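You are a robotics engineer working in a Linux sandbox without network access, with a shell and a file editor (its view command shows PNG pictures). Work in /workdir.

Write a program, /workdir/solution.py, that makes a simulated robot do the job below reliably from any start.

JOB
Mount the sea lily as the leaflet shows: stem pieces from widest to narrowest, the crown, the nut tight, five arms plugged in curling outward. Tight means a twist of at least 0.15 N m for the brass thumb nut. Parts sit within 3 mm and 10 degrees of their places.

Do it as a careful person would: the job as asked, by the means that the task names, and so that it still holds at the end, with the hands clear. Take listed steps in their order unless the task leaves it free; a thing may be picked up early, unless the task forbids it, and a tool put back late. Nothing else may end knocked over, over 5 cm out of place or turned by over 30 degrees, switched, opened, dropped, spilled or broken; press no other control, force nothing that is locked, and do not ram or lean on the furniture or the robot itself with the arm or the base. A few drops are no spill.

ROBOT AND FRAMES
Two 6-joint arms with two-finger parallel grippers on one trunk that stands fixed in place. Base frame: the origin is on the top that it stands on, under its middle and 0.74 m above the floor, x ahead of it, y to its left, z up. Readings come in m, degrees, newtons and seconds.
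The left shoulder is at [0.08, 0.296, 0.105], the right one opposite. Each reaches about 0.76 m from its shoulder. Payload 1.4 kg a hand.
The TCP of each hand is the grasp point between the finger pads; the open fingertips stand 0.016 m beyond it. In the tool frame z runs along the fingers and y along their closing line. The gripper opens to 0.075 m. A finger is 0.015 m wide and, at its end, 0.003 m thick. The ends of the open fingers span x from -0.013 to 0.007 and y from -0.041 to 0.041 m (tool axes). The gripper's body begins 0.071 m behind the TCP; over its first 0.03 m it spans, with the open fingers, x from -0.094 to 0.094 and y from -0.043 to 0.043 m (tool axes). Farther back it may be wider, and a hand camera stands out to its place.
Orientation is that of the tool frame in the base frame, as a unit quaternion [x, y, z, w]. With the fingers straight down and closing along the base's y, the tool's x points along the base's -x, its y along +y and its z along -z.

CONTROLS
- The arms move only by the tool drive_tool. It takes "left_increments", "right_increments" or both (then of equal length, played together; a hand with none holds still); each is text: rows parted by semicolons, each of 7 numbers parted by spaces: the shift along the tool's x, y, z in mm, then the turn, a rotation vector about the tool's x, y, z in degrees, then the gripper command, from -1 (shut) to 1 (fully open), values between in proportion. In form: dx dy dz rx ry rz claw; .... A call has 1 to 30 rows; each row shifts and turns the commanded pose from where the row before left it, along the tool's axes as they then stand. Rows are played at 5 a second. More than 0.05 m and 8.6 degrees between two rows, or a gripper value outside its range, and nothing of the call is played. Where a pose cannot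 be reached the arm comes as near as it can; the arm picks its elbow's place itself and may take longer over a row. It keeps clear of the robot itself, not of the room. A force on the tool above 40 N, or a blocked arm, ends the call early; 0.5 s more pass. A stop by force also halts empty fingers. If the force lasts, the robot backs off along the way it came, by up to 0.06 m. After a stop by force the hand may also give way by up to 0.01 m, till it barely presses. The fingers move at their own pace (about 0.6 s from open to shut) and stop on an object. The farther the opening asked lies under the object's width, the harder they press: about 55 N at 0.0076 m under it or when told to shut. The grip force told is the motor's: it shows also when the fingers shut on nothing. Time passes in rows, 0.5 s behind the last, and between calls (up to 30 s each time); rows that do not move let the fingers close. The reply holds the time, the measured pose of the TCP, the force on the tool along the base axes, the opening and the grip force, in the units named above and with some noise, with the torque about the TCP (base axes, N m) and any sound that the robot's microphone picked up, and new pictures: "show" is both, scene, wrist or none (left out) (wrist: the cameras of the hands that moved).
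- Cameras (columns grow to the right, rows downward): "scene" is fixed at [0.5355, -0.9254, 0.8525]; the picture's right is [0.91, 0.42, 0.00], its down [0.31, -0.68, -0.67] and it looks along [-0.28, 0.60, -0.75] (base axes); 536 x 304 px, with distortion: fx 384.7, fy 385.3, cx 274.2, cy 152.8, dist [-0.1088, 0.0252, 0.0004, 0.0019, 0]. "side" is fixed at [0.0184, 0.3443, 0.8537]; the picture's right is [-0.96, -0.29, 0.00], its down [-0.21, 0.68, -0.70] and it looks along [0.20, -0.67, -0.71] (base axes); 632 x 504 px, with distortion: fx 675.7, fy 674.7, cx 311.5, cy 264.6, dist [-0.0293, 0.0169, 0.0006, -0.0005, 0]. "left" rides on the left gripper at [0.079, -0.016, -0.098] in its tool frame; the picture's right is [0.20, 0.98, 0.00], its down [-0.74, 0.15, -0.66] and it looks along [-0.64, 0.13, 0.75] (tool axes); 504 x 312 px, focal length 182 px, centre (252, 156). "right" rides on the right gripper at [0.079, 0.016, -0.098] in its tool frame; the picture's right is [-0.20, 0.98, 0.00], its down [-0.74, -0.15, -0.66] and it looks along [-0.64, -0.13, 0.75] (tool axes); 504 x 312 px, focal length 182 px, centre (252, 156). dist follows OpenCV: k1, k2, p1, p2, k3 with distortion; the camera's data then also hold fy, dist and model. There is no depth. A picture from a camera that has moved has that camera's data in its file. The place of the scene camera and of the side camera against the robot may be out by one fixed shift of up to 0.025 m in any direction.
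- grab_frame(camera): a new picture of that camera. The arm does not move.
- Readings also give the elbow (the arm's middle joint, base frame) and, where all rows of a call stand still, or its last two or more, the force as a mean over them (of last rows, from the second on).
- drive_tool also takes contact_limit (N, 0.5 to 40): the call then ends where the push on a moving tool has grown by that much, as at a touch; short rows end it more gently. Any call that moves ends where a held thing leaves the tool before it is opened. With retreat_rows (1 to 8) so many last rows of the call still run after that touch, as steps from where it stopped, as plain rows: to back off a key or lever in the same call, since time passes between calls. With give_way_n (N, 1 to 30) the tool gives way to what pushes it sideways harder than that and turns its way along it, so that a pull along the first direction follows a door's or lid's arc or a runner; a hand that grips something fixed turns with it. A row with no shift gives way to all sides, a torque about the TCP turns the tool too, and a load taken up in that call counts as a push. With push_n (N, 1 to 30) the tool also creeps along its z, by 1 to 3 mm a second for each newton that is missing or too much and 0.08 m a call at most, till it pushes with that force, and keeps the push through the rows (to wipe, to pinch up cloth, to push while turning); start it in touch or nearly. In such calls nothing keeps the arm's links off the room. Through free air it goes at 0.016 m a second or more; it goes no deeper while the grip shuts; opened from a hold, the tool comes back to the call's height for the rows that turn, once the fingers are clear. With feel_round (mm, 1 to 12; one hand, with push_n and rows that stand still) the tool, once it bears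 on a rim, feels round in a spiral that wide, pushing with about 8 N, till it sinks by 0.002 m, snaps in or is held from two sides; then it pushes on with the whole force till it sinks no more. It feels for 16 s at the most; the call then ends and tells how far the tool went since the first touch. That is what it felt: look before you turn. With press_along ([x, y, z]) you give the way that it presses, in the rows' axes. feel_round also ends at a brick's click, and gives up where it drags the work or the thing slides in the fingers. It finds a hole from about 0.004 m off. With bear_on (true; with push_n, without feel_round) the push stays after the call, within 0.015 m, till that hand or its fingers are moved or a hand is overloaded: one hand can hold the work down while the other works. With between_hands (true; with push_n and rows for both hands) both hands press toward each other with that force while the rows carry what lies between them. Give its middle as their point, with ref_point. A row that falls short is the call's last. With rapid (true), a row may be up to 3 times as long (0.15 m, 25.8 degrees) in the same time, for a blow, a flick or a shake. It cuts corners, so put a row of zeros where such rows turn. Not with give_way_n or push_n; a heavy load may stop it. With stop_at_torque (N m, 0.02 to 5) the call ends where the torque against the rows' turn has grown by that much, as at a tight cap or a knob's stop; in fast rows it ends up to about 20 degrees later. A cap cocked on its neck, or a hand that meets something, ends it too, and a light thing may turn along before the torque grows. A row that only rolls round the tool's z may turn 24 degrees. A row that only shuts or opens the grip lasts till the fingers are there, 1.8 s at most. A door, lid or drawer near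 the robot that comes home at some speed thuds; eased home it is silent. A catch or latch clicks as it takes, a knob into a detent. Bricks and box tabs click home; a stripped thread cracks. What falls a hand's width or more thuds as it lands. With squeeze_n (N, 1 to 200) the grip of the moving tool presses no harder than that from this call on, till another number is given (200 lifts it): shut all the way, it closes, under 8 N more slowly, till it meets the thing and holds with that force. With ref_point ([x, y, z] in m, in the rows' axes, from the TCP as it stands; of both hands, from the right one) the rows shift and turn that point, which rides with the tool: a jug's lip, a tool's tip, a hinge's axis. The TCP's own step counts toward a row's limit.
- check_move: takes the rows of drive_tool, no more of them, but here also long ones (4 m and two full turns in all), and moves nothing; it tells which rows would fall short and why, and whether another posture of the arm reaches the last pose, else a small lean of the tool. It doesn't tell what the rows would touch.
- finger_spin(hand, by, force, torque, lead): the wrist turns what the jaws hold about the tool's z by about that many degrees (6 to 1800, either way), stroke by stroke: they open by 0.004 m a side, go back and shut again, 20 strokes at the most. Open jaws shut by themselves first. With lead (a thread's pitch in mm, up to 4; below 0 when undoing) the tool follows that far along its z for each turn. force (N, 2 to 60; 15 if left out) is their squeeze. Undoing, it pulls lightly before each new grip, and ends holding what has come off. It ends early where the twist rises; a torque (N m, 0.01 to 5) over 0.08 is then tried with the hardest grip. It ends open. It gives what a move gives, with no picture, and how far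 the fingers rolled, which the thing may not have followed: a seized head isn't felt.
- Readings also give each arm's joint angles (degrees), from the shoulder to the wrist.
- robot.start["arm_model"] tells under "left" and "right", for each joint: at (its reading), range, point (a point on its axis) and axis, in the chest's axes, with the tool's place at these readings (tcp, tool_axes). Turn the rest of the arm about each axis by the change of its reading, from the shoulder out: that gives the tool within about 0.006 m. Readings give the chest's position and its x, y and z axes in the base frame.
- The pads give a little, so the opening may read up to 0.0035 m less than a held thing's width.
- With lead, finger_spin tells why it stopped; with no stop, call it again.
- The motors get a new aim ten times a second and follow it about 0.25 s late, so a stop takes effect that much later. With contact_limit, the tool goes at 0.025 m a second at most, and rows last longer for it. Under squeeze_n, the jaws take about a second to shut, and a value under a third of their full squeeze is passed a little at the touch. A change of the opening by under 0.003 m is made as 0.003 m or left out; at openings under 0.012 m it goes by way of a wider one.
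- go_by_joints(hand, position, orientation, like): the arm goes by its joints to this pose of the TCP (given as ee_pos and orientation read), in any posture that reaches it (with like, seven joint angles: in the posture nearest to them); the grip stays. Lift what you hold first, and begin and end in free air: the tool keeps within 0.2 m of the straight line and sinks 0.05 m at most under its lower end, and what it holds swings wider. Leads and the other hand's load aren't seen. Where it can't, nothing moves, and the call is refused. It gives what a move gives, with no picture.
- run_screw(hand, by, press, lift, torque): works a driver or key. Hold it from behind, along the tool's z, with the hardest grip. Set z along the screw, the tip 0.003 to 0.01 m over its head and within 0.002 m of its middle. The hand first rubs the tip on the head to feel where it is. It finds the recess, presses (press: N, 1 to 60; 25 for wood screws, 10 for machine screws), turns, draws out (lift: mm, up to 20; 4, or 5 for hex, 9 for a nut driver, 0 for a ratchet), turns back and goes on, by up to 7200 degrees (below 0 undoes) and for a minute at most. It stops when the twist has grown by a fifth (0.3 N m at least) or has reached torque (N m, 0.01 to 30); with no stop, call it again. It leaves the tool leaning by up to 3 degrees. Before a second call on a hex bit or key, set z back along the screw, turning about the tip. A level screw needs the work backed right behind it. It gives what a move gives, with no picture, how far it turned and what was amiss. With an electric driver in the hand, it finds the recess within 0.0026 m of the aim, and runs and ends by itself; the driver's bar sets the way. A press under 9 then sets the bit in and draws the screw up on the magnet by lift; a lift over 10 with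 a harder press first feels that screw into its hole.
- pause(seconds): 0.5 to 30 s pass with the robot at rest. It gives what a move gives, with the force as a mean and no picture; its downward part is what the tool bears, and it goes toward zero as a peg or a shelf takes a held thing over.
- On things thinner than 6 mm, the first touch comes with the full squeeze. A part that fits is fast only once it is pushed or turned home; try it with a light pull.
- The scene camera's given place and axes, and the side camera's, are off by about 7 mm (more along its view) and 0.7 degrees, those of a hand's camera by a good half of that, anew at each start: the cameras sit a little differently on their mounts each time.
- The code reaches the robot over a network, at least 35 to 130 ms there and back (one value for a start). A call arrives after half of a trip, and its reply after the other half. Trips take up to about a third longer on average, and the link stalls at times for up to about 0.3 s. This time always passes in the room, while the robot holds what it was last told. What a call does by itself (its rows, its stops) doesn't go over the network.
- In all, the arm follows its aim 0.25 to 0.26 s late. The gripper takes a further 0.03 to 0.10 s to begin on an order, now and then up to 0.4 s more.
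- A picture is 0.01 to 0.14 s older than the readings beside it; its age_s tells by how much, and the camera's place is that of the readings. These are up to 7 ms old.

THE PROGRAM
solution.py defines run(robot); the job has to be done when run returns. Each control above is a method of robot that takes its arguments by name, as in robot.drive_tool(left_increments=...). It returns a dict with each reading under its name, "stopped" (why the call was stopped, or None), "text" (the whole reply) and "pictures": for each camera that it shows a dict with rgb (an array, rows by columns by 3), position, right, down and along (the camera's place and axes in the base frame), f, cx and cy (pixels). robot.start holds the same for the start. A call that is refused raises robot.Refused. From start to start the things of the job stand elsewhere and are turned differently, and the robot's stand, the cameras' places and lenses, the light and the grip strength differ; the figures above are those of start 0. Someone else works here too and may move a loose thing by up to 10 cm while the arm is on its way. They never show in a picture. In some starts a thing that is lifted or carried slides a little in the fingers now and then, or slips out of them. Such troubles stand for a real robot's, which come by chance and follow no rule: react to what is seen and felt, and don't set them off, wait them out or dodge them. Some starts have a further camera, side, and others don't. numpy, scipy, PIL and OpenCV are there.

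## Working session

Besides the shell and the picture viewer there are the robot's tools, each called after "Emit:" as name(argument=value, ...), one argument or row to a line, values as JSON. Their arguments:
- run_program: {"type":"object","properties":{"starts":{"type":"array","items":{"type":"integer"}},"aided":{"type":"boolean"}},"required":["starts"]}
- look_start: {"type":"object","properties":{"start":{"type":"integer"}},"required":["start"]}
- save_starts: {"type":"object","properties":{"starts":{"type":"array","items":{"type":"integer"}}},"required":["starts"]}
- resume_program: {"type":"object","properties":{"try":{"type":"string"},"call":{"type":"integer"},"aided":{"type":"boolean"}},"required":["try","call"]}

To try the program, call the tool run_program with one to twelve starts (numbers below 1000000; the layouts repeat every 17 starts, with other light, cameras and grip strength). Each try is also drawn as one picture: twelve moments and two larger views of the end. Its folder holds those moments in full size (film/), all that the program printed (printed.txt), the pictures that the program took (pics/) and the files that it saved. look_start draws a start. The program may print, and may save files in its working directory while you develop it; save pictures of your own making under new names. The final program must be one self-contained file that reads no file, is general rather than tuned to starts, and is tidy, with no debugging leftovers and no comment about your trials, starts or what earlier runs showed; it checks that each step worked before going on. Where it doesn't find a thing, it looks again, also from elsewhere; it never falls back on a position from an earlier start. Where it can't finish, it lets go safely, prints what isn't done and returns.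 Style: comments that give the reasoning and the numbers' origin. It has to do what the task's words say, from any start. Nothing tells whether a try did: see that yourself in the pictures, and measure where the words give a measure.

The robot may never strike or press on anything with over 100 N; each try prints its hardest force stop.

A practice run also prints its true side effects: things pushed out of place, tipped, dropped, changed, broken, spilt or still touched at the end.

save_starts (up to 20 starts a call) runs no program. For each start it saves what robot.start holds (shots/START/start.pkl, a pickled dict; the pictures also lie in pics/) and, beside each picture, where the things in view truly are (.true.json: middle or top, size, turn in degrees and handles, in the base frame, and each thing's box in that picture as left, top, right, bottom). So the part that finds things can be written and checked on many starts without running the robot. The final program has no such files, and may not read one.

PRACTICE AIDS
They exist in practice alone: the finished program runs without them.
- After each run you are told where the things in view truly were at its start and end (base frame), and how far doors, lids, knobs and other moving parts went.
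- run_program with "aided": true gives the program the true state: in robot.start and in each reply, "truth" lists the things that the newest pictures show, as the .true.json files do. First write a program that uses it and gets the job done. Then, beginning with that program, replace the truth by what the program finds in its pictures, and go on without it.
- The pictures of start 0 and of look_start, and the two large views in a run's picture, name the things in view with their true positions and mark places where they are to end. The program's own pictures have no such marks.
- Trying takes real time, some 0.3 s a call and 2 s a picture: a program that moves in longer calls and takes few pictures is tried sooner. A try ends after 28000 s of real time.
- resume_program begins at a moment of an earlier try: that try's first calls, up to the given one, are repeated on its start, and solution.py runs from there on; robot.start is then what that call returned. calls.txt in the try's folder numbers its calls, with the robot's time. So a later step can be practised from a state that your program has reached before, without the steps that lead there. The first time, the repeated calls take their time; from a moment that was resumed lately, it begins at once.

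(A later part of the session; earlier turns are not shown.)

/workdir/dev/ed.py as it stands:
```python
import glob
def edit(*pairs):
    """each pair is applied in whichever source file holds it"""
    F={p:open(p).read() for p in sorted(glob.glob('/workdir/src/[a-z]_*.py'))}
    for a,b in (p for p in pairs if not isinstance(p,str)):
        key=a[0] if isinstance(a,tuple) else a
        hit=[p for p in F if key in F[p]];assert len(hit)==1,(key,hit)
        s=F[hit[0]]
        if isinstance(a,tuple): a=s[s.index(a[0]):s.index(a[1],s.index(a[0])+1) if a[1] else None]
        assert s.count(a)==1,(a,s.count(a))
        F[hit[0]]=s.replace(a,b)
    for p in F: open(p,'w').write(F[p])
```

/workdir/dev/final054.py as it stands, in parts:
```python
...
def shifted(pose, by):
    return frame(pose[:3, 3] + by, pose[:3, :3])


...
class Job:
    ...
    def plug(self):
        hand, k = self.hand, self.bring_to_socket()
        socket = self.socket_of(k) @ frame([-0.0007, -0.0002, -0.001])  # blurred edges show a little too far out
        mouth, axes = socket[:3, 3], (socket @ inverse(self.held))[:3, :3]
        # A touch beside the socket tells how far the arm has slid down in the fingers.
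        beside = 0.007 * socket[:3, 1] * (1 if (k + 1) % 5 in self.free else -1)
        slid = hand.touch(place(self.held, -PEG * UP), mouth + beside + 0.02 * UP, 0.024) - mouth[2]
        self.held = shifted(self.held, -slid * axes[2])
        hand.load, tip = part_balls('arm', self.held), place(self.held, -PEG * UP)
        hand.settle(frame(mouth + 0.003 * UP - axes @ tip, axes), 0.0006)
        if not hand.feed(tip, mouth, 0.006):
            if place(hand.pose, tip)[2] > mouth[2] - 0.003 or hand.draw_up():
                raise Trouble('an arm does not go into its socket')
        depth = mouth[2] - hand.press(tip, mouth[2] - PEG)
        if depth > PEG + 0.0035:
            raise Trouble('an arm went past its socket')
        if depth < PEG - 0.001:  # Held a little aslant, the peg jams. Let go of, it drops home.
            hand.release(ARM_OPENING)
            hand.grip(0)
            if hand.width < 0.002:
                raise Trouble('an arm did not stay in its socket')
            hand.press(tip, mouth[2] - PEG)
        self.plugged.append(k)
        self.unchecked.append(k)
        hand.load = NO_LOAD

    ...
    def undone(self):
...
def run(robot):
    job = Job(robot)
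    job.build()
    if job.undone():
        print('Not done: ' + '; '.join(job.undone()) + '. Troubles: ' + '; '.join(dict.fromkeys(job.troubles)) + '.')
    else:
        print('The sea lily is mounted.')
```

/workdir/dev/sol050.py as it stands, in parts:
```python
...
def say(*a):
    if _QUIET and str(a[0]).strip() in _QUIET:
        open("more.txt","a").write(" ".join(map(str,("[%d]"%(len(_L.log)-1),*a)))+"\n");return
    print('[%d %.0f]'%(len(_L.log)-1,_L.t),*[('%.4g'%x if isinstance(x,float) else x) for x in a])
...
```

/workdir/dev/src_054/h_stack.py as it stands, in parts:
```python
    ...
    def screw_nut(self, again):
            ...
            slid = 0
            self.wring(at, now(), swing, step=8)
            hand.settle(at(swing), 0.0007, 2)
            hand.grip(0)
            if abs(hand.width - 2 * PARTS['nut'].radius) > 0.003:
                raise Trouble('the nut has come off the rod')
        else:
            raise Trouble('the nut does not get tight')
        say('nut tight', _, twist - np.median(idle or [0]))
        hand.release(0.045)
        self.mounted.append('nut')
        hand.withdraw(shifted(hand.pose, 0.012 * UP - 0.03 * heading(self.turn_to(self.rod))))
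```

```bash
cd /workdir && sed -n 470,530p runs/054_start77/calls.txt | awk '{printf "%s:%s%s ", $1,$2,($4=="drive_tool"?"":"("$4")")}'; echo; ls runs/054_start77/pics/*.png | xargs -n1 basename | tr '\n' ' '; echo; cat runs/054_start77/pics/$(ls runs/054_start77/pics | grep json | tail -3 | head -1); ls runs/054_start77/film; cat dev/pics.py
```

```text
470:957.2 471:959.4 472:961.4 473:963.4 474:965.4 475:967.4 476:968.2 477:970.0 478:971.8 479:973.6 480:975.8 481:978.0 482:980.6 483:981.4 484:987.5 485:988.9 486:990.9 487:996.1 488:999.0 489:1008.2 490:1012.8 491:1014.2 492:1016.0 493:1017.8 494:1019.6 495:1021.0 496:1024.0 497:1025.8 498:1027.2 499:1028.2 500:1057.0 501:1059.2 502:1062.8(pause) 503:1069.7 504:1071.0 505:1074.0 506:1081.0 507:1082.6 508:1084.9 509:1086.5 510:1088.3 511:1090.1 512:1091.9 513:1093.7 514:1095.5 515:1096.3 516:1099.7 517:1100.7 518:1107.8 519:1112.4 520:1114.2 521:1116.1 522:1118.1 523:1120.1 524:1122.3 525:1124.3 526:1126.3 527:1128.3 528:1129.1 529:1130.9 530:1132.7 
000_left.png 000_right.png 000_scene.png 000_side.png 001_right.png 002_right.png 004_right.png 005_right.png 007_right.png 008_right.png 010_right.png 011_right.png 013_right.png 014_right.png 016_right.png 017_right.png 018_right.png 020_right.png 021_right.png 046_right.png 053_right.png 067_right.png 071_right.png 076_right.png 079_right.png 103_right.png 106_right.png 107_right.png 110_right.png 116_right.png 119_right.png 132_right.png 139_right.png 144_right.png 147_right.png 163_right.png 168_right.png 172_right.png 176_right.png 189_right.png 214_right.png 220_right.png 235_right.png 238_right.png 243_right.png 247_right.png 263_right.png 265_right.png 270_right.png 273_right.png 286_right.png 287_right.png 288_right.png 298_right.png 300_right.png 305_right.png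 309_right.png 472_right.png 473_right.png 474_right.png 475_right.png 481_right.png 483_right.png 486_right.png 506_right.png 508_right.png 509_right.png 515_right.png 517_right.png 519_right.png 540_right.png 541_right.png 558_right.png 559_right.png 562_right.png 563_right.png 569_right.png 571_right.png 574_right.png 597_right.png 598_right.png 599_right.png 605_right.png 607_right.png 610_right.png 632_right.png 633_right.png 634_right.png 635_right.png 642_right.png 644_right.png 647_right.png 670_right.png 672_right.png 673_right.png 674_right.png 685_right.png 
{"position": [0.1892, -0.3189, 0.3198], "right": [-0.1001, 0.9796, 0.1741], "down": [0.3792, -0.1242, 0.9169], "along": [0.9199, 0.1578, -0.359], "f": 182.1, "cx": 252.0, "cy": 156.0, "age_s": 0.03}00_0s.png
01_39s.png
02_106s.png
03_155s.png
04_222s.png
05_306s.png
06_474s.png
07_659s.png
08_826s.png
09_970s.png
10_1199s.png
11_1383s.png
exec(open('/workdir/dev/off.py').read())
run=sys.argv[1];job,out=replay(run)
want=[int(a) for a in sys.argv[2].split(',')] if ',' in sys.argv[2] else range(int(sys.argv[2].split(':')[0]),int(sys.argv[2].split(':')[1])+1)
ims=[]
for o in out[1:]:
    if o and o['v'] is not None and o['i'] in want:
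        im=o['v'].rgb.clip(0,255).astype(np.uint8).copy();cv2.putText(im,str(o['i']),(5,25),0,0.9,(0,255,255),2);ims.append(im)
show(ims,int(sys.argv[3]),float(sys.argv[4]))
```

View /workdir/runs/054_start77/film.png

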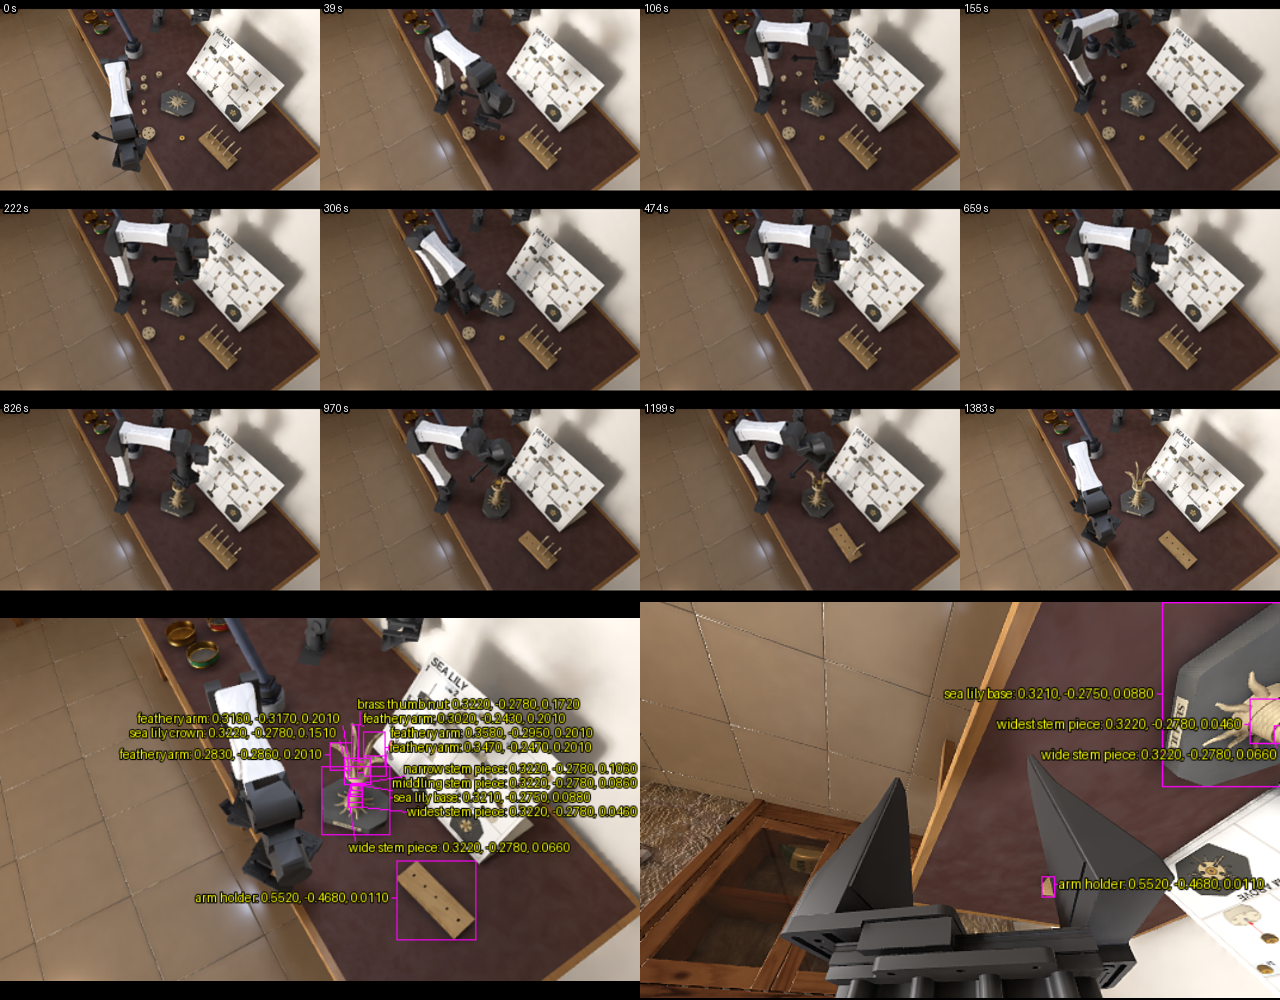

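```bash
cd /workdir && sed -n 40,75p src/f_job.py && python3 - <<'E'
exec(open('/workdir/dev/ed.py').read())
edit(("""    if job.undone():
        print('Not done: ' + '; '.join(job.undone()) + '. Troubles: ' + '; '.join(dict.fromkeys(job.troubles)) + '.')
    else:
        print('The sea lily is mounted.')
""","""    if job.undone():
        print('Not done: ' + '; '.join(job.undone()) + '.')
    else:
        print(f'The sea lily is mounted. The nut took a twist of {job.nut_twist:.2f} N m.')
    if job.troubles:
        print('Troubles on the way: ' + '; '.join(dict.fromkeys(job.troubles)) + '.')
"""),
("""        say('nut tight', _, twist - np.median(idle or [0]))
""","""        self.nut_twist = twist - np.median(idle or [0])
        say('nut tight', _, self.nut_twist)
"""),
("""        self.held = shifted(self.held, -slid * axes[2])
""","""        if slid > 0.003:
            self.troubles.append('an arm slid in the fingers')
        self.held = shifted(self.held, -slid * axes[2])
"""))
E
```

```text
    return ARM_OPENING + 0.01 if name == 'arm' else min(WIDE, 2 * PARTS[name].radius + 0.015)


class Job:
    """What is known of the scene, and the steps of the work."""

    def __init__(self, robot):
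        self.hand = Hand(robot)
        self.foot = self.hand.arm.foot
        self.base = self.holder = self.crown = None  # each (x, y, yaw)
        self.easel = np.zeros((0, 8))
        self.loose = {}  # name: pose, of the parts that stand or lie about
        self.named_from = {}  # name: the distance from which the part was measured
        self.mounted, self.offsets = [], []
        self.waiting, self.plugged = list(range(5)), []  # the holder's and the crown's holes that have an arm
        self.unchecked = []  # the sockets that have not been in sight since they got their arms
        self.missed = []  # the sockets over which the fingers have shut on nothing
        self.carried = self.held = None  # the name of the part in the hand, and its pose there
        self.last_seen = self.foot + 0.2 * heading(0)  # where to look first for a missing part
        self.base_home = self.holder_home = None  # how base and holder are to be left, once they have been moved
        self.troubles = []
        self.base_turns = False  # whether the base goes along when the crown is turned

    # ---- the scene

    def polar(self, out, turn, z, twist, lean):
        return frame(self.foot + out * heading(turn) + z * UP, facing(turn + twist, lean))

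    def turn_to(self, point):
        return bearing(point[:2] - self.foot[:2])

    def twist_of(self, pose):
        """By how much the hand's camera looks to the left of straight out."""
        return wrap(bearing(pose[:3, 1]) - 90 - self.turn_to(pose[:3, 3]))

    @property
```

```bash
cd /workdir && python3 - <<'E'
exec(open('/workdir/dev/ed.py').read())
edit(("""        self.troubles = []
""","""        self.troubles, self.nut_twist = [], 0.0  # for the report
"""))
E
dev/mk.sh dev/x12.py && cp solution.py dev/sol055.py && tail -5 src/i_arms.py && sed -n 236,345p src/e_hand.py
```

```text
        print('Not done: ' + '; '.join(job.undone()) + '.')
    else:
        print(f'The sea lily is mounted. The nut took a twist of {job.nut_twist:.2f} N m.')
    if job.troubles:
        print('Troubles on the way: ' + '; '.join(dict.fromkeys(job.troubles)) + '.')

    def balls(self, q, opening=None, load=None):
        """Hand, load, wrist and forearm as balls in the room."""
        pose, axes, at = self.arm.chain(q + self.model.errors(q, 0, self.model.x))
        opening = max(self.opening, self.width) if opening is None else opening
        local = np.vstack([hand_balls(round(opening, 3)), self.load if load is None else load])
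        knuckle = place(pose, [-0.044, 0, -0.125])
        links = [np.linspace(a, b, n) for a, b, n in ((knuckle, at[4], 3), (at[4], at[3], 3), (at[3], at[2], 7))]
        motor = at[4] - 0.028 * axes[4]  # that of the fifth joint stands out of the wrist
        middles = place(self.model.stand(self.model.x), np.vstack([place(pose, local[:, :3]), *links, motor]))
        return np.c_[middles, np.r_[local[:, 3], LINK_RADII]]

    def between(self, a, b, step):
        """Joint angles from a to b, so close that the hand moves by about `step` between them."""
        tools = [self.arm.chain(q)[0] for q in np.linspace(a, b, 9)]
        ways = np.array([gap(p, n) for p, n in zip(tools, tools[1:])])
        count = int(8 * max(norm(ways[:, :3]).max(), 0.25 * norm(ways[:, 3:]).max()) / step) + 1
        return np.linspace(a, b, count + 1)[1:]

    def stops(self, ends):
        """Places that a way between these joint angles might pass: the likely ones, then random ones without end."""
        poses = [self.model.tool(q) for q in ends]
        steps = ((0.04, 0, 0), (0, 0.06, 0), (0.09, 0, 0), (0.14, 0, 0), (0.02, 0.12, 0),
                 (0.07, 0, 0.07), (0.07, 0, -0.07))
        lanes = ((0.26, 0.32, 42), (0.4, 0.25, 35), (0.17, 0.23, 25), (0.18, 0.13, 5), (0.4, 0.33, 52))
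        likely = [shifted(pose, UP * up - pose[:3, 2] * back + pose[:3, 1] * aside)
                  for up, back, aside in steps for pose in poses]
        likely += [frame(self.arm.foot + out * heading(turn) + z * UP, facing(turn, lean))
                   for out, z, lean in lanes for turn in (bearing(pose[:3, 3] - self.arm.foot) for pose in poses)]
        yield from (q for q in map(self.joints_for, likely) if q is not None)
        dice = np.random.default_rng(0)
        while True:
            q = ends[0] + dice.choice([0, 0, 0.5, 1, 1]) * (ends[1] - ends[0])
            q += dice.normal(0, dice.choice([0.06, 0.15, 0.3]), 6)
            if self.arm.room(q) > 2:
                yield q

    def route(self, goal, blocks, margin=0.015, tries=24):
        """Joint angles to pass on a way to the goal that keeps `margin` from the blocks, or None.

        From either end a tree of clear moves grows by one stop after the other, until the two meet.
        """
        ends = [self.q, goal]
        balls_at = [self.balls(q) for q in ends]
        tight = [room - 0.3 * abs(room) - 0.0005 for room in (clearance(balls, blocks) for balls in balls_at)]

        def roomy(q):
            """Near a tight start or goal, the room asked for grows with the distance from it."""
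            balls = self.balls(q)
            needs = (room + 0.15 * norm(balls - there).mean() for room, there in zip(tight, balls_at))
            return clearance(balls, blocks) > min(margin, *needs)

        def passes(a, b):
            path = self.between(a, b, 0.008)
            return all(map(roomy, chain(path[3::6], path)))

        if passes(*ends):
            return ends
        trees = [[[q]] for q in ends]
        for q in filter(roomy, islice(self.stops(ends), tries)):
            ways = []
            for tree in trees:
                nearest = tree[:1] + sorted(tree[1:], key=lambda way: norm(way[-1] - q))[:3]
                tree += islice((way + [q] for way in nearest if passes(way[-1], q)), 1)
                ways += tree[-1:] * (tree[-1][-1] is q)
            if len(ways) == 2:
                way, short = ways[0] + ways[1][-2::-1], [self.q]
                while len(way) > 1:
                    way = way[next(k for k in range(len(way) - 1, 0, -1) if k == 1 or passes(way[0], way[k])):]
                    short.append(way[0])
                return short
        return None

    def paced(self, a, b, blocks):
        """Joint angles for the rows from a to b: slow at the ends and near obstacles, as a fast arm strays more."""
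        path, last = self.between(a, b, 0.004), 0
        for k, q in enumerate(path, 1):
            stride = np.clip(min(clearance(self.balls(q), blocks) / 0.008, 1 + 0.7 * min(k, len(path) - k)), 2, 7)
            if k - last >= stride or k == len(path):
                last = k
                yield q

    def travel(self, pose, blocks, look=False):
        """Goes to a pose through free air."""
        for _ in range(3):
            goal = self.joints_for(pose)
            ways = (self.route(goal, blocks, *effort) for effort in ((0.03, 40), (0.015, 400), (0.008, 400)))
            way = None if goal is None else next(filter(None, ways), None)
            if way is None:
                raise Trouble('found no clear way for the arm')
            path = [self.arm.chain(q)[0] for a, b in zip(way, way[1:]) for q in self.paced(a, b, blocks)]
            played = self.play(self.rows(path), look=look)
            held_up = played and norm(gap(self.pose, pose)[:3]) > 0.025
            if held_up:
                self.play(self.rows(path[::-1], goal))
            if held_up or self.reply['stopped']:
                raise Trouble('the arm met something on its way')
            if played:
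                return self.view
        raise Trouble('the arm did not get to its goal')

    def allowed(self, poses):
        """Whether the robot would let the hand, opened as it is now, pass these poses without meeting itself."""
        joints = [self.q]
        for q in map(self.joints_for, poses):
            if q is None:
                return False
            joints += list(self.between(joints[-1], q, 0.15))
        rows = self.rows(self.arm.chain(q)[0] for q in joints[1:])
        return 'fall short' not in self.call('check_move', rows)['text']
```

Emit:
run_program(
  starts=[77,46,59,34,88,89,90,91,92,93,94,95],
)

```text
start 77: the program ran to its end; ended at 1317 s after 625 calls; force stops 0; side effects: none; picture: runs/055_start77/film.png
truly, at the start (base frame, m): sea lily base middle [0.323, -0.278, 0.088], turned -8.0 degrees; widest stem piece middle [0.135, -0.23, 0.01], turned -30.0 degrees; wide stem piece middle [0.188, -0.128, 0.01], turned -45.0 degrees; middling stem piece middle [0.116, -0.174, 0.01], turned -38.0 degrees; narrow stem piece middle [0.182, -0.366, 0.01], turned -60.0 degrees; narrowest stem piece middle [0.16, -0.319, 0.01], turned -54.0 degrees; sea lily crown middle [0.236, -0.477, 0.015], turned -41.0 degrees; feathery arm middle [0.508, -0.415, 0.056], turned 55.0 degrees; feathery arm middle [0.535, -0.434, 0.056], turned 55.0 degrees; feathery arm middle [0.563, -0.454, 0.056], turned 55.0 degrees; feathery arm middle [0.591, -0.474, 0.056], turned 55.0 degrees; feathery arm middle [0.619, -0.493, 0.056], turned 55.0 degrees; brass thumb nut middle [0.387, -0.454, 0.006], turned -121.0 degrees; arm holder middle [0.552, -0.469, 0.011], turned -35.0 degrees
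truly, at the end (base frame, m): sea lily base middle [0.323, -0.274, 0.088], turned -5.0 degrees; widest stem piece middle [0.323, -0.277, 0.046], turned -52.0 degrees; wide stem piece middle [0.322, -0.277, 0.066], turned -93.0 degrees; middling stem piece middle [0.322, -0.277, 0.086], turned -57.0 degrees; narrow stem piece middle [0.322, -0.277, 0.106], turned -3.0 degrees; narrowest stem piece middle [0.323, -0.277, 0.126], turned -26.0 degrees; sea lily crown middle [0.323, -0.277, 0.151], turned -8.0 degrees; feathery arm middle [0.35, -0.248, 0.201], turned 46.0 degrees; feathery arm middle [0.302, -0.242, 0.201], turned 118.0 degrees; feathery arm middle [0.283, -0.284, 0.201], turned -170.0 degrees; feathery arm middle [0.317, -0.316, 0.201], turned -98.0 degrees; feathery arm middle [0.358, -0.295, 0.201], turned -26.0 degrees; brass thumb nut middle [0.323, -0.277, 0.172], turned -108.0 degrees; arm holder middle [0.55, -0.47, 0.011], turned -36.0 degrees
[56 90] moved widest stem piece [-0.43 -0.49  0.  ]
[210 339] moved narrowest stem piece [-0.26  0.1   0.  ]
[540 1102]    >> drive_tool {} OOR: row 18 (row 18: the arm can't take that pose from this posture; short by 0.01 m and 2.0 degrees)
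[624 1314] DONE [] 3.602 -1.1
The sea lily is mounted. The nut took a twist of 0.30 N m.

start 46: the program ran to its end; ended at 1313 s after 627 calls; force stops 0; side effects: none; picture: runs/055_start46/film.png
truly, at the start (base frame, m): sea lily base middle [0.368, -0.281, 0.088], turned -78.0 degrees; widest stem piece middle [0.214, -0.364, 0.01], turned -28.0 degrees; wide stem piece middle [0.294, -0.055, 0.01], turned -40.0 degrees; middling stem piece middle [0.105, -0.186, 0.01], turned -68.0 degrees; narrow stem piece middle [0.164, -0.289, 0.01], turned -38.0 degrees; narrowest stem piece middle [0.199, -0.151, 0.01], turned -11.0 degrees; sea lily crown middle [0.423, -0.503, 0.015], turned -55.0 degrees; feathery arm middle [0.546, -0.387, 0.056], turned 34.0 degrees; feathery arm middle [0.565, -0.416, 0.056], turned 34.0 degrees; feathery arm middle [0.584, -0.444, 0.056], turned 34.0 degrees; feathery arm middle [0.603, -0.472, 0.056], turned 34.0 degrees; feathery arm middle [0.622, -0.5, 0.056], turned 34.0 degrees; brass thumb nut middle [0.268, -0.432, 0.006], turned -118.0 degrees; arm holder middle [0.569, -0.454, 0.011], turned -56.0 degrees; sea lily leaflet middle [0.588, -0.095, 0.133], turned -43.0 degrees
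truly, at the end (base frame, m): sea lily base middle [0.373, -0.27, 0.088], turned -73.0 degrees; widest stem piece middle [0.37, -0.271, 0.046], turned 24.0 degrees; wide stem piece middle [0.369, -0.271, 0.066], turned -78.0 degrees; middling stem piece middle [0.37, -0.27, 0.086], turned -150.0 degrees; narrow stem piece middle [0.37, -0.271, 0.106], turned -72.0 degrees; narrowest stem piece middle [0.37, -0.271, 0.126], turned -71.0 degrees; sea lily crown middle [0.37, -0.271, 0.151], turned -23.0 degrees; feathery arm middle [0.404, -0.25, 0.201], turned 31.0 degrees; feathery arm middle [0.36, -0.232, 0.201], turned 103.0 degrees; feathery arm middle [0.33, -0.268, 0.201], turned 175.0 degrees; feathery arm middle [0.354, -0.307, 0.201], turned -113.0 degrees; feathery arm middle [0.399, -0.298, 0.201], turned -41.0 degrees; brass thumb nut middle [0.37, -0.271, 0.172], turned -93.0 degrees; arm holder middle [0.548, -0.443, 0.011], turned -54.0 degrees; sea lily leaflet middle [0.588, -0.095, 0.133], turned -43.0 degrees
[192 280] moved narrow stem piece [0.32 0.34 0.  ]
[622 1299]    >> drive_tool {} the right forearm leant on something, up to 13 N
[624 1302]    >> drive_tool {} the right forearm leant on something, up to 18 N
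[625 1303]    >> drive_tool {} the right forearm leant on something, up to 18 N
[626 1310]    >> drive_tool {'show': 'wrist'} the right forearm leant on something, up to 7 N
[626 1310] DONE [] 4.326 -19.81
The sea lily is mounted. The nut took a twist of 0.29 N m.

start 59: the program ran to its end; ended at 1293 s after 594 calls; force stops 0; side effects: none; picture: runs/055_start59/film.png
truly, at the start (base frame, m): sea lily base middle [0.318, -0.253, 0.088], turned -37.0 degrees; widest stem piece middle [0.166, -0.275, 0.01], turned -44.0 degrees; wide stem piece middle [0.157, -0.083, 0.01], turned -11.0 degrees; middling stem piece middle [0.149, -0.206, 0.01], turned -55.0 degrees; narrow stem piece middle [0.214, -0.336, 0.01], turned -14.0 degrees; narrowest stem piece middle [0.195, -0.133, 0.01], turned -29.0 degrees; sea lily crown middle [0.381, -0.449, 0.015], turned -52.0 degrees; feathery arm middle [0.488, -0.38, 0.056], turned 58.0 degrees; feathery arm middle [0.517, -0.398, 0.056], turned 58.0 degrees; feathery arm middle [0.546, -0.417, 0.056], turned 58.0 degrees; feathery arm middle [0.574, -0.435, 0.056], turned 58.0 degrees; feathery arm middle [0.603, -0.453, 0.056], turned 58.0 degrees; brass thumb nut middle [0.246, -0.457, 0.006], turned -164.0 degrees; sea lily leaflet middle [0.511, -0.088, 0.133], turned -31.0 degrees; arm holder middle [0.536, -0.432, 0.011], turned -32.0 degrees
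truly, at the end (base frame, m): sea lily base middle [0.323, -0.249, 0.088], turned -32.0 degrees; widest stem piece middle [0.322, -0.251, 0.046], turned -39.0 degrees; wide stem piece middle [0.321, -0.252, 0.066], turned -63.0 degrees; middling stem piece middle [0.321, -0.252, 0.086], turned -52.0 degrees; narrow stem piece middle [0.321, -0.251, 0.106], turned 38.0 degrees; narrowest stem piece middle [0.322, -0.251, 0.126], turned -70.0 degrees; sea lily crown middle [0.322, -0.251, 0.151], turned -32.0 degrees; feathery arm middle [0.359, -0.237, 0.201], turned 20.0 degrees; feathery arm middle [0.319, -0.212, 0.201], turned 94.0 degrees; feathery arm middle [0.283, -0.243, 0.201], turned 166.0 degrees; feathery arm middle [0.301, -0.285, 0.201], turned -122.0 degrees; feathery arm middle [0.347, -0.283, 0.201], turned -50.0 degrees; brass thumb nut middle [0.322, -0.251, 0.172], turned -172.0 degrees; arm holder middle [0.535, -0.431, 0.011], turned -31.0 degrees; sea lily leaflet middle [0.511, -0.088, 0.133], turned -31.0 degrees
[56 92] moved widest stem piece [ 0.17 -0.61  0.  ]
[145 259] moved narrow stem piece [-41.82  42.14   0.  ]
[231 416]    >> drive_tool {'show': 'wrist'} heard: thud stopped in row 11 (right hand): the held thing left the tool
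[231 416] TROUBLE a part slipped out of the fingers
[487 1032]    >> drive_tool {} OOR: row 24 (row 24: joint 4 at its end (1 is at the shoulder); short by 0.005 m and 1.0 degrees)
[536 1145]    >> drive_tool {} OOR: row 19 (row 19: the arm can't take that pose from this posture; short by 0.009 m and 2.0 degrees)
[577 1250]    >> drive_tool {'show': 'wrist'} OOR: row 9 (row 9: the arm can't take that pose from this posture; short by 0.012 m and 2.0 degrees)
[593 1290] DONE [] 5.491 1.006
The sea lily is mounted. The nut took a twist of 0.40 N m.
Troubles on the way: a part slipped out of the fingers; an arm slid in the fingers.

start 34: the program ran to its end; ended at 1394 s after 621 calls; force stops 0; side effects: none; picture: runs/055_start34/film.png
truly, at the start (base frame, m): sea lily base middle [0.33, -0.26, 0.088], turned -54.0 degrees; widest stem piece middle [0.163, -0.26, 0.01], turned -56.0 degrees; wide stem piece middle [0.236, -0.085, 0.01], turned -50.0 degrees; middling stem piece middle [0.102, -0.186, 0.01], turned -78.0 degrees; narrow stem piece middle [0.153, -0.389, 0.01], turned -59.0 degrees; narrowest stem piece middle [0.283, -0.115, 0.01], turned -17.0 degrees; sea lily crown middle [0.317, -0.536, 0.015], turned -9.0 degrees; feathery arm middle [0.468, -0.415, 0.056], turned 67.0 degrees; feathery arm middle [0.5, -0.428, 0.056], turned 67.0 degrees; feathery arm middle [0.531, -0.442, 0.056], turned 67.0 degrees; feathery arm middle [0.562, -0.455, 0.056], turned 67.0 degrees; feathery arm middle [0.594, -0.468, 0.056], turned 67.0 degrees; brass thumb nut middle [0.239, -0.422, 0.006], turned -122.0 degrees; arm holder middle [0.524, -0.459, 0.011], turned -23.0 degrees
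truly, at the end (base frame, m): sea lily base middle [0.333, -0.255, 0.088], turned -49.0 degrees; widest stem piece middle [0.331, -0.257, 0.046], turned -25.0 degrees; wide stem piece middle [0.332, -0.257, 0.066], turned -90.0 degrees; middling stem piece middle [0.331, -0.258, 0.086], turned -95.0 degrees; narrow stem piece middle [0.332, -0.257, 0.106], turned 41.0 degrees; narrowest stem piece middle [0.331, -0.257, 0.126], turned -47.0 degrees; sea lily crown middle [0.332, -0.257, 0.151], turned 21.0 degrees; feathery arm middle [0.371, -0.256, 0.201], turned 3.0 degrees; feathery arm middle [0.341, -0.219, 0.201], turned 75.0 degrees; feathery arm middle [0.298, -0.236, 0.201], turned 147.0 degrees; feathery arm middle [0.301, -0.282, 0.201], turned -141.0 degrees; feathery arm middle [0.344, -0.295, 0.201], turned -69.0 degrees; brass thumb nut middle [0.331, -0.257, 0.172], turned -118.0 degrees; arm holder middle [0.521, -0.457, 0.011], turned -23.0 degrees
[620 1390] DONE [] 5.351 -0.8085
The sea lily is mounted. The nut took a twist of 0.32 N m.

start 88: the program ran to its end; ended at 1347 s after 579 calls; force stops 0; side effects: none; picture: runs/055_start88/film.png
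truly, at the start (base frame, m): sea lily base middle [0.368, -0.284, 0.088], turned -60.0 degrees; widest stem piece middle [0.199, -0.253, 0.01], turned -48.0 degrees; wide stem piece middle [0.266, -0.081, 0.01], turned -29.0 degrees; middling stem piece middle [0.118, -0.127, 0.01], turned -41.0 degrees; narrow stem piece middle [0.211, -0.32, 0.01], turned -9.0 degrees; narrowest stem piece middle [0.244, -0.147, 0.01], turned -44.0 degrees; sea lily crown middle [0.34, -0.496, 0.015], turned -49.0 degrees; feathery arm middle [0.508, -0.415, 0.056], turned 54.0 degrees; feathery arm middle [0.535, -0.435, 0.056], turned 54.0 degrees; feathery arm middle [0.563, -0.456, 0.056], turned 54.0 degrees; feathery arm middle [0.59, -0.476, 0.056], turned 54.0 degrees; feathery arm middle [0.617, -0.496, 0.056], turned 54.0 degrees; brass thumb nut middle [0.261, -0.358, 0.006], turned -150.0 degrees; sea lily leaflet middle [0.511, -0.045, 0.133], turned -40.0 degrees; arm holder middle [0.552, -0.47, 0.011], turned -36.0 degrees
truly, at the end (base frame, m): sea lily base middle [0.372, -0.283, 0.088], turned -55.0 degrees; widest stem piece middle [0.369, -0.285, 0.046], turned -19.0 degrees; wide stem piece middle [0.371, -0.285, 0.066], turned -66.0 degrees; middling stem piece middle [0.37, -0.285, 0.086], turned -85.0 degrees; narrow stem piece middle [0.369, -0.285, 0.106], turned 26.0 degrees; narrowest stem piece middle [0.37, -0.286, 0.126], turned -76.0 degrees; sea lily crown middle [0.37, -0.286, 0.151], turned 13.0 degrees; feathery arm middle [0.41, -0.289, 0.201], turned -5.0 degrees; feathery arm middle [0.386, -0.249, 0.201], turned 67.0 degrees; feathery arm middle [0.34, -0.26, 0.201], turned 139.0 degrees; feathery arm middle [0.336, -0.307, 0.201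], turned -149.0 degrees; feathery arm middle [0.38, -0.324, 0.201], turned -77.0 degrees; brass thumb nut middle [0.37, -0.285, 0.172], turned -147.0 degrees; sea lily leaflet middle [0.511, -0.045, 0.133], turned -40.0 degrees; arm holder middle [0.552, -0.471, 0.011], turned -36.0 degrees
[578 1344] DONE [] 5.578 -2.311
The sea lily is mounted. The nut took a twist of 0.32 N m.

start 89: the program ran to its end; ended at 1421 s after 662 calls; force stops 0; side effects: none; picture: runs/055_start89/film.png
truly, at the start (base frame, m): sea lily base middle [0.338, -0.247, 0.088], turned -32.0 degrees; widest stem piece middle [0.155, -0.276, 0.01], turned -26.0 degrees; wide stem piece middle [0.227, -0.093, 0.01], turned -29.0 degrees; middling stem piece middle [0.076, -0.125, 0.01], turned -29.0 degrees; narrow stem piece middle [0.24, -0.375, 0.01], turned -26.0 degrees; narrowest stem piece middle [0.176, -0.161, 0.01], turned -37.0 degrees; sea lily crown middle [0.301, -0.523, 0.015], turned -45.0 degrees; feathery arm middle [0.506, -0.383, 0.056], turned 15.0 degrees; feathery arm middle [0.515, -0.415, 0.056], turned 15.0 degrees; feathery arm middle [0.524, -0.448, 0.056], turned 15.0 degrees; feathery arm middle [0.532, -0.481, 0.056], turned 15.0 degrees; feathery arm middle [0.541, -0.514, 0.056], turned 15.0 degrees; brass thumb nut middle [0.194, -0.425, 0.006], turned -130.0 degrees; arm holder middle [0.506, -0.453, 0.011], turned -75.0 degrees; sea lily leaflet middle [0.502, -0.124, 0.133], turned -45.0 degrees
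truly, at the end (base frame, m): sea lily base middle [0.348, -0.239, 0.088], turned -27.0 degrees; widest stem piece middle [0.347, -0.243, 0.046], turned 39.0 degrees; wide stem piece middle [0.347, -0.242, 0.066], turned -64.0 degrees; middling stem piece middle [0.347, -0.242, 0.086], turned -80.0 degrees; narrow stem piece middle [0.348, -0.242, 0.106], turned 12.0 degrees; narrowest stem piece middle [0.347, -0.242, 0.126], turned -55.0 degrees; sea lily crown middle [0.347, -0.242, 0.151], turned 44.0 degrees; feathery arm middle [0.383, -0.225, 0.201], turned 26.0 degrees; feathery arm middle [0.341, -0.203, 0.201], turned 98.0 degrees; feathery arm middle [0.308, -0.236, 0.201], turned 170.0 degrees; feathery arm middle [0.328, -0.277, 0.201], turned -118.0 degrees; feathery arm middle [0.375, -0.272, 0.201], turned -46.0 degrees; brass thumb nut middle [0.347, -0.242, 0.172], turned -73.0 degrees; arm holder middle [0.504, -0.451, 0.011], turned -76.0 degrees; sea lily leaflet middle [0.502, -0.124, 0.133], turned -45.0 degrees
[67 96] moved widest stem piece [0.51 1.68 0.  ]
[571 1190]    >> drive_tool {} OOR: row 23 (row 23: joint 4 at its end (1 is at the shoulder); short by 0.008 m and 2.0 degrees)
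[661 1416] DONE [] 5.472 0.7262
The sea lily is mounted. The nut took a twist of 0.40 N m.

start 90: the program ran to its end; ended at 1416 s after 656 calls; force stops 0; side effects: none; picture: runs/055_start90/film.png
truly, at the start (base frame, m): sea lily base middle [0.382, -0.355, 0.088], turned -72.0 degrees; widest stem piece middle [0.161, -0.348, 0.01], turned -59.0 degrees; wide stem piece middle [0.333, -0.191, 0.01], turned -69.0 degrees; middling stem piece middle [0.18, -0.156, 0.01], turned -27.0 degrees; narrow stem piece middle [0.268, -0.468, 0.01], turned -43.0 degrees; narrowest stem piece middle [0.215, -0.282, 0.01], turned -56.0 degrees; sea lily crown middle [0.463, -0.537, 0.015], turned -73.0 degrees; feathery arm middle [0.591, -0.446, 0.056], turned 75.0 degrees; feathery arm middle [0.624, -0.455, 0.056], turned 75.0 degrees; feathery arm middle [0.657, -0.464, 0.056], turned 75.0 degrees; feathery arm middle [0.69, -0.472, 0.056], turned 75.0 degrees; feathery arm middle [0.723, -0.481, 0.056], turned 75.0 degrees; brass thumb nut middle [0.308, -0.514, 0.006], turned -106.0 degrees
truly, at the end (base frame, m): sea lily base middle [0.383, -0.353, 0.088], turned -66.0 degrees; widest stem piece middle [0.38, -0.354, 0.046], turned -29.0 degrees; wide stem piece middle [0.38, -0.355, 0.066], turned -95.0 degrees; middling stem piece middle [0.38, -0.354, 0.086], turned -64.0 degrees; narrow stem piece middle [0.38, -0.354, 0.106], turned -11.0 degrees; narrowest stem piece middle [0.38, -0.355, 0.126], turned -34.0 degrees; sea lily crown middle [0.381, -0.354, 0.151], turned -69.0 degrees; feathery arm middle [0.419, -0.366, 0.201], turned -15.0 degrees; feathery arm middle [0.402, -0.321, 0.201], turned 57.0 degrees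; feathery arm middle [0.355, -0.324, 0.201], turned 129.0 degrees; feathery arm middle [0.343, -0.369, 0.201], turned -159.0 degrees; feathery arm middle [0.381, -0.394, 0.201], turned -87.0 degrees; brass thumb nut middle [0.38, -0.354, 0.172], turned -102.0 degrees
[58 90] moved widest stem piece [-0.96 -0.15  0.  ]
[655 1412] DONE [] 6.495 -1.646
The sea lily is mounted. The nut took a twist of 0.41 N m.

start 91: the program ran to its end; ended at 1288 s after 577 calls; force stops 0; side effects: none; picture: runs/055_start91/film.png
truly, at the start (base frame, m): sea lily base middle [0.338, -0.255, 0.088], turned -44.0 degrees; widest stem piece middle [0.159, -0.268, 0.01], turned -32.0 degrees; wide stem piece middle [0.247, -0.162, 0.01], turned -58.0 degrees; middling stem piece middle [0.132, -0.099, 0.01], turned -79.0 degrees; narrow stem piece middle [0.158, -0.357, 0.01], turned -63.0 degrees; narrowest stem piece middle [0.213, -0.117, 0.01], turned -63.0 degrees; sea lily crown middle [0.305, -0.485, 0.015], turned -53.0 degrees; feathery arm middle [0.486, -0.403, 0.056], turned 22.0 degrees; feathery arm middle [0.498, -0.434, 0.056], turned 22.0 degrees; feathery arm middle [0.511, -0.466, 0.056], turned 22.0 degrees; feathery arm middle [0.523, -0.498, 0.056], turned 22.0 degrees; feathery arm middle [0.536, -0.529, 0.056], turned 22.0 degrees; brass thumb nut middle [0.238, -0.422, 0.006], turned -125.0 degrees; arm holder middle [0.494, -0.473, 0.011], turned -68.0 degrees; sea lily leaflet middle [0.456, -0.07, 0.133], turned -54.0 degrees
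truly, at the end (base frame, m): sea lily base middle [0.344, -0.254, 0.088], turned -37.0 degrees; widest stem piece middle [0.343, -0.256, 0.046], turned -28.0 degrees; wide stem piece middle [0.342, -0.257, 0.066], turned -82.0 degrees; middling stem piece middle [0.343, -0.257, 0.086], turned -137.0 degrees; narrow stem piece middle [0.343, -0.256, 0.106], turned 28.0 degrees; narrowest stem piece middle [0.343, -0.257, 0.126], turned -101.0 degrees; sea lily crown middle [0.342, -0.257, 0.151], turned 32.0 degrees; feathery arm middle [0.381, -0.248, 0.201], turned 14.0 degrees; feathery arm middle [0.344, -0.217, 0.201], turned 86.0 degrees; feathery arm middle [0.305, -0.242, 0.201], turned 158.0 degrees; feathery arm middle [0.317, -0.287, 0.201], turned -130.0 degrees; feathery arm middle [0.362, -0.291, 0.201], turned -58.0 degrees; brass thumb nut middle [0.342, -0.256, 0.172], turned -143.0 degrees; arm holder middle [0.49, -0.47, 0.011], turned -68.0 degrees; sea lily leaflet middle [0.456, -0.07, 0.133], turned -54.0 degrees
[57 93] moved widest stem piece [0.91 0.78 0.  ]
[576 1285] DONE [] 6.73 -1.19
The sea lily is mounted. The nut took a twist of 0.29 N m.
Troubles on the way: an arm slid in the fingers.

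start 92: the program ran to its end; ended at 1287 s after 586 calls; force stops 0; side effects: none; picture: runs/055_start92/film.png
truly, at the start (base frame, m): sea lily base middle [0.366, -0.255, 0.088], turned -62.0 degrees; widest stem piece middle [0.181, -0.246, 0.01], turned -46.0 degrees; wide stem piece middle [0.303, -0.081, 0.01], turned -25.0 degrees; middling stem piece middle [0.127, -0.094, 0.01], turned -13.0 degrees; narrow stem piece middle [0.149, -0.357, 0.01], turned -11.0 degrees; narrowest stem piece middle [0.199, -0.155, 0.01], turned -62.0 degrees; sea lily crown middle [0.411, -0.507, 0.015], turned -32.0 degrees; feathery arm middle [0.462, -0.396, 0.056], turned 70.0 degrees; feathery arm middle [0.494, -0.407, 0.056], turned 70.0 degrees; feathery arm middle [0.526, -0.418, 0.056], turned 70.0 degrees; feathery arm middle [0.558, -0.43, 0.056], turned 70.0 degrees; feathery arm middle [0.59, -0.441, 0.056], turned 70.0 degrees; brass thumb nut middle [0.326, -0.429, 0.006], turned -161.0 degrees; arm holder middle [0.52, -0.436, 0.011], turned -20.0 degrees
truly, at the end (base frame, m): sea lily base middle [0.367, -0.25, 0.088], turned -56.0 degrees; widest stem piece middle [0.365, -0.253, 0.046], turned -19.0 degrees; wide stem piece middle [0.365, -0.253, 0.066], turned -54.0 degrees; middling stem piece middle [0.364, -0.252, 0.086], turned -75.0 degrees; narrow stem piece middle [0.364, -0.252, 0.106], turned 30.0 degrees; narrowest stem piece middle [0.364, -0.252, 0.126], turned -98.0 degrees; sea lily crown middle [0.364, -0.252, 0.151], turned 11.0 degrees; feathery arm middle [0.404, -0.258, 0.201], turned -6.0 degrees; feathery arm middle [0.381, -0.216, 0.201], turned 65.0 degrees; feathery arm middle [0.335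, -0.226, 0.201], turned 137.0 degrees; feathery arm middle [0.33, -0.272, 0.201], turned -151.0 degrees; feathery arm middle [0.371, -0.292, 0.201], turned -79.0 degrees; brass thumb nut middle [0.365, -0.252, 0.172], turned -138.0 degrees; arm holder middle [0.52, -0.435, 0.011], turned -19.0 degrees
[122 219] moved narrow stem piece [-0.83  0.91  0.  ]
[585 1284] DONE [] 6.436 -3.07
The sea lily is mounted. The nut took a twist of 0.38 N m.

start 93: the program ran to its end; ended at 1349 s after 598 calls; force stops 0; side effects: none; picture: runs/055_start93/film.png
truly, at the start (base frame, m): sea lily base middle [0.318, -0.253, 0.088], turned -37.0 degrees; widest stem piece middle [0.166, -0.275, 0.01], turned -44.0 degrees; wide stem piece middle [0.157, -0.083, 0.01], turned -11.0 degrees; middling stem piece middle [0.149, -0.206, 0.01], turned -55.0 degrees; narrow stem piece middle [0.214, -0.336, 0.01], turned -14.0 degrees; narrowest stem piece middle [0.195, -0.133, 0.01], turned -29.0 degrees; sea lily crown middle [0.381, -0.449, 0.015], turned -52.0 degrees; feathery arm middle [0.488, -0.38, 0.056], turned 58.0 degrees; feathery arm middle [0.517, -0.398, 0.056], turned 58.0 degrees; feathery arm middle [0.546, -0.417, 0.056], turned 58.0 degrees; feathery arm middle [0.574, -0.435, 0.056], turned 58.0 degrees; feathery arm middle [0.603, -0.453, 0.056], turned 58.0 degrees; brass thumb nut middle [0.246, -0.457, 0.006], turned -164.0 degrees; sea lily leaflet middle [0.511, -0.088, 0.133], turned -31.0 degrees; arm holder middle [0.536, -0.432, 0.011], turned -32.0 degrees
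truly, at the end (base frame, m): sea lily base middle [0.387, -0.309, 0.088], turned -31.0 degrees; widest stem piece middle [0.386, -0.311, 0.046], turned -16.0 degrees; wide stem piece middle [0.386, -0.312, 0.066], turned -73.0 degrees; middling stem piece middle [0.385, -0.312, 0.086], turned -62.0 degrees; narrow stem piece middle [0.385, -0.312, 0.106], turned 19.0 degrees; narrowest stem piece middle [0.386, -0.312, 0.126], turned -81.0 degrees; sea lily crown middle [0.385, -0.312, 0.151], turned -33.0 degrees; feathery arm middle [0.423, -0.298, 0.201], turned 21.0 degrees; feathery arm middle [0.383, -0.272, 0.201], turned 93.0 degrees; feathery arm middle [0.347, -0.303, 0.201], turned 165.0 degrees; feathery arm middle [0.363, -0.345, 0.201], turned -123.0 degrees; feathery arm middle [0.409, -0.344, 0.201], turned -51.0 degrees; brass thumb nut middle [0.386, -0.312, 0.172], turned -138.0 degrees; arm holder middle [0.543, -0.448, 0.011], turned -20.0 degrees; sea lily leaflet middle [0.511, -0.088, 0.133], turned -31.0 degrees
[27 81] base moved [ 0.07 -0.06  0.  ]
[597 1346] DONE [] 6.625 -0.02068
The sea lily is mounted. The nut took a twist of 0.31 N m.

start 94: the program ran to its end; ended at 1485 s after 700 calls; force stops 0; side effects: none; picture: runs/055_start94/film.png
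truly, at the start (base frame, m): sea lily base middle [0.323, -0.278, 0.088], turned -8.0 degrees; widest stem piece middle [0.135, -0.23, 0.01], turned -30.0 degrees; wide stem piece middle [0.188, -0.128, 0.01], turned -45.0 degrees; middling stem piece middle [0.116, -0.174, 0.01], turned -38.0 degrees; narrow stem piece middle [0.182, -0.366, 0.01], turned -60.0 degrees; narrowest stem piece middle [0.16, -0.319, 0.01], turned -54.0 degrees; sea lily crown middle [0.236, -0.477, 0.015], turned -41.0 degrees; feathery arm middle [0.508, -0.415, 0.056], turned 55.0 degrees; feathery arm middle [0.535, -0.434, 0.056], turned 55.0 degrees; feathery arm middle [0.563, -0.454, 0.056], turned 55.0 degrees; feathery arm middle [0.591, -0.474, 0.056], turned 55.0 degrees; feathery arm middle [0.619, -0.493, 0.056], turned 55.0 degrees; brass thumb nut middle [0.387, -0.454, 0.006], turned -121.0 degrees; arm holder middle [0.552, -0.469, 0.011], turned -35.0 degrees
truly, at the end (base frame, m): sea lily base middle [0.321, -0.274, 0.088], turned -3.0 degrees; widest stem piece middle [0.321, -0.277, 0.046], turned -51.0 degrees; wide stem piece middle [0.321, -0.277, 0.066], turned -87.0 degrees; middling stem piece middle [0.321, -0.277, 0.086], turned -55.0 degrees; narrow stem piece middle [0.321, -0.277, 0.106], turned -1.0 degrees; narrowest stem piece middle [0.321, -0.277, 0.126], turned 12.0 degrees; sea lily crown middle [0.322, -0.277, 0.151], turned -4.0 degrees; feathery arm middle [0.347, -0.246, 0.201], turned 50.0 degrees; feathery arm middle [0.3, -0.244, 0.201], turned 122.0 degrees; feathery arm middle [0.283, -0.286, 0.201], turned -166.0 degrees; feathery arm middle [0.317, -0.317, 0.201], turned -94.0 degrees; feathery arm middle [0.358, -0.294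, 0.201], turned -22.0 degrees; brass thumb nut middle [0.321, -0.277, 0.172], turned -112.0 degrees; arm holder middle [0.552, -0.469, 0.011], turned -35.0 degrees
[56 91] moved widest stem piece [-2.04  0.69  0.  ]
[174 280] moved narrowest stem piece [  8.91 -74.29  -0.  ]
[684 1442]    >> drive_tool {} OOR: row 17 (row 17: the arm can't take that pose from this posture; short by 0.008 m and 2.0 degrees)
[699 1482] DONE [] 5.762 0.8455
The sea lily is mounted. The nut took a twist of 0.32 N m.

start 95: the program ran to its end; ended at 1272 s after 578 calls; force stops 0; side effects: none; picture: runs/055_start95/film.png
truly, at the start (base frame, m): sea lily base middle [0.34, -0.251, 0.088], turned -64.0 degrees; widest stem piece middle [0.134, -0.262, 0.01], turned -58.0 degrees; wide stem piece middle [0.237, -0.131, 0.01], turned -50.0 degrees; middling stem piece middle [0.149, -0.046, 0.01], turned -9.0 degrees; narrow stem piece middle [0.241, -0.407, 0.01], turned -66.0 degrees; narrowest stem piece middle [0.181, -0.19, 0.01], turned -67.0 degrees; sea lily crown middle [0.376, -0.489, 0.015], turned -53.0 degrees; feathery arm middle [0.567, -0.356, 0.056], turned 17.0 degrees; feathery arm middle [0.577, -0.389, 0.056], turned 17.0 degrees; feathery arm middle [0.587, -0.421, 0.056], turned 17.0 degrees; feathery arm middle [0.597, -0.454, 0.056], turned 17.0 degrees; feathery arm middle [0.607, -0.486, 0.056], turned 17.0 degrees; brass thumb nut middle [0.317, -0.4, 0.006], turned -115.0 degrees; arm holder middle [0.569, -0.427, 0.011], turned -73.0 degrees
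truly, at the end (base frame, m): sea lily base middle [0.343, -0.251, 0.088], turned -60.0 degrees; widest stem piece middle [0.34, -0.253, 0.046], turned 34.0 degrees; wide stem piece middle [0.34, -0.254, 0.066], turned -82.0 degrees; middling stem piece middle [0.341, -0.254, 0.086], turned -70.0 degrees; narrow stem piece middle [0.34, -0.253, 0.106], turned -18.0 degrees; narrowest stem piece middle [0.34, -0.253, 0.126], turned -83.0 degrees; sea lily crown middle [0.341, -0.254, 0.151], turned 8.0 degrees; feathery arm middle [0.38, -0.261, 0.201], turned -10.0 degrees; feathery arm middle [0.359, -0.218, 0.201], turned 62.0 degrees; feathery arm middle [0.313, -0.225, 0.201], turned 134.0 degrees; feathery arm middle [0.305, -0.271, 0.201], turned -154.0 degrees; feathery arm middle [0.345, -0.293, 0.201], turned -82.0 degrees; brass thumb nut middle [0.34, -0.253, 0.172], turned -96.0 degrees; arm holder middle [0.567, -0.424, 0.011], turned -73.0 degrees
[99 111] moved widest stem piece [-1.09  1.36  0.  ]
[576 1262] DONE [] 4.386 -1.07
The sea lily is mounted. The nut took a twist of 0.35 N m.
```

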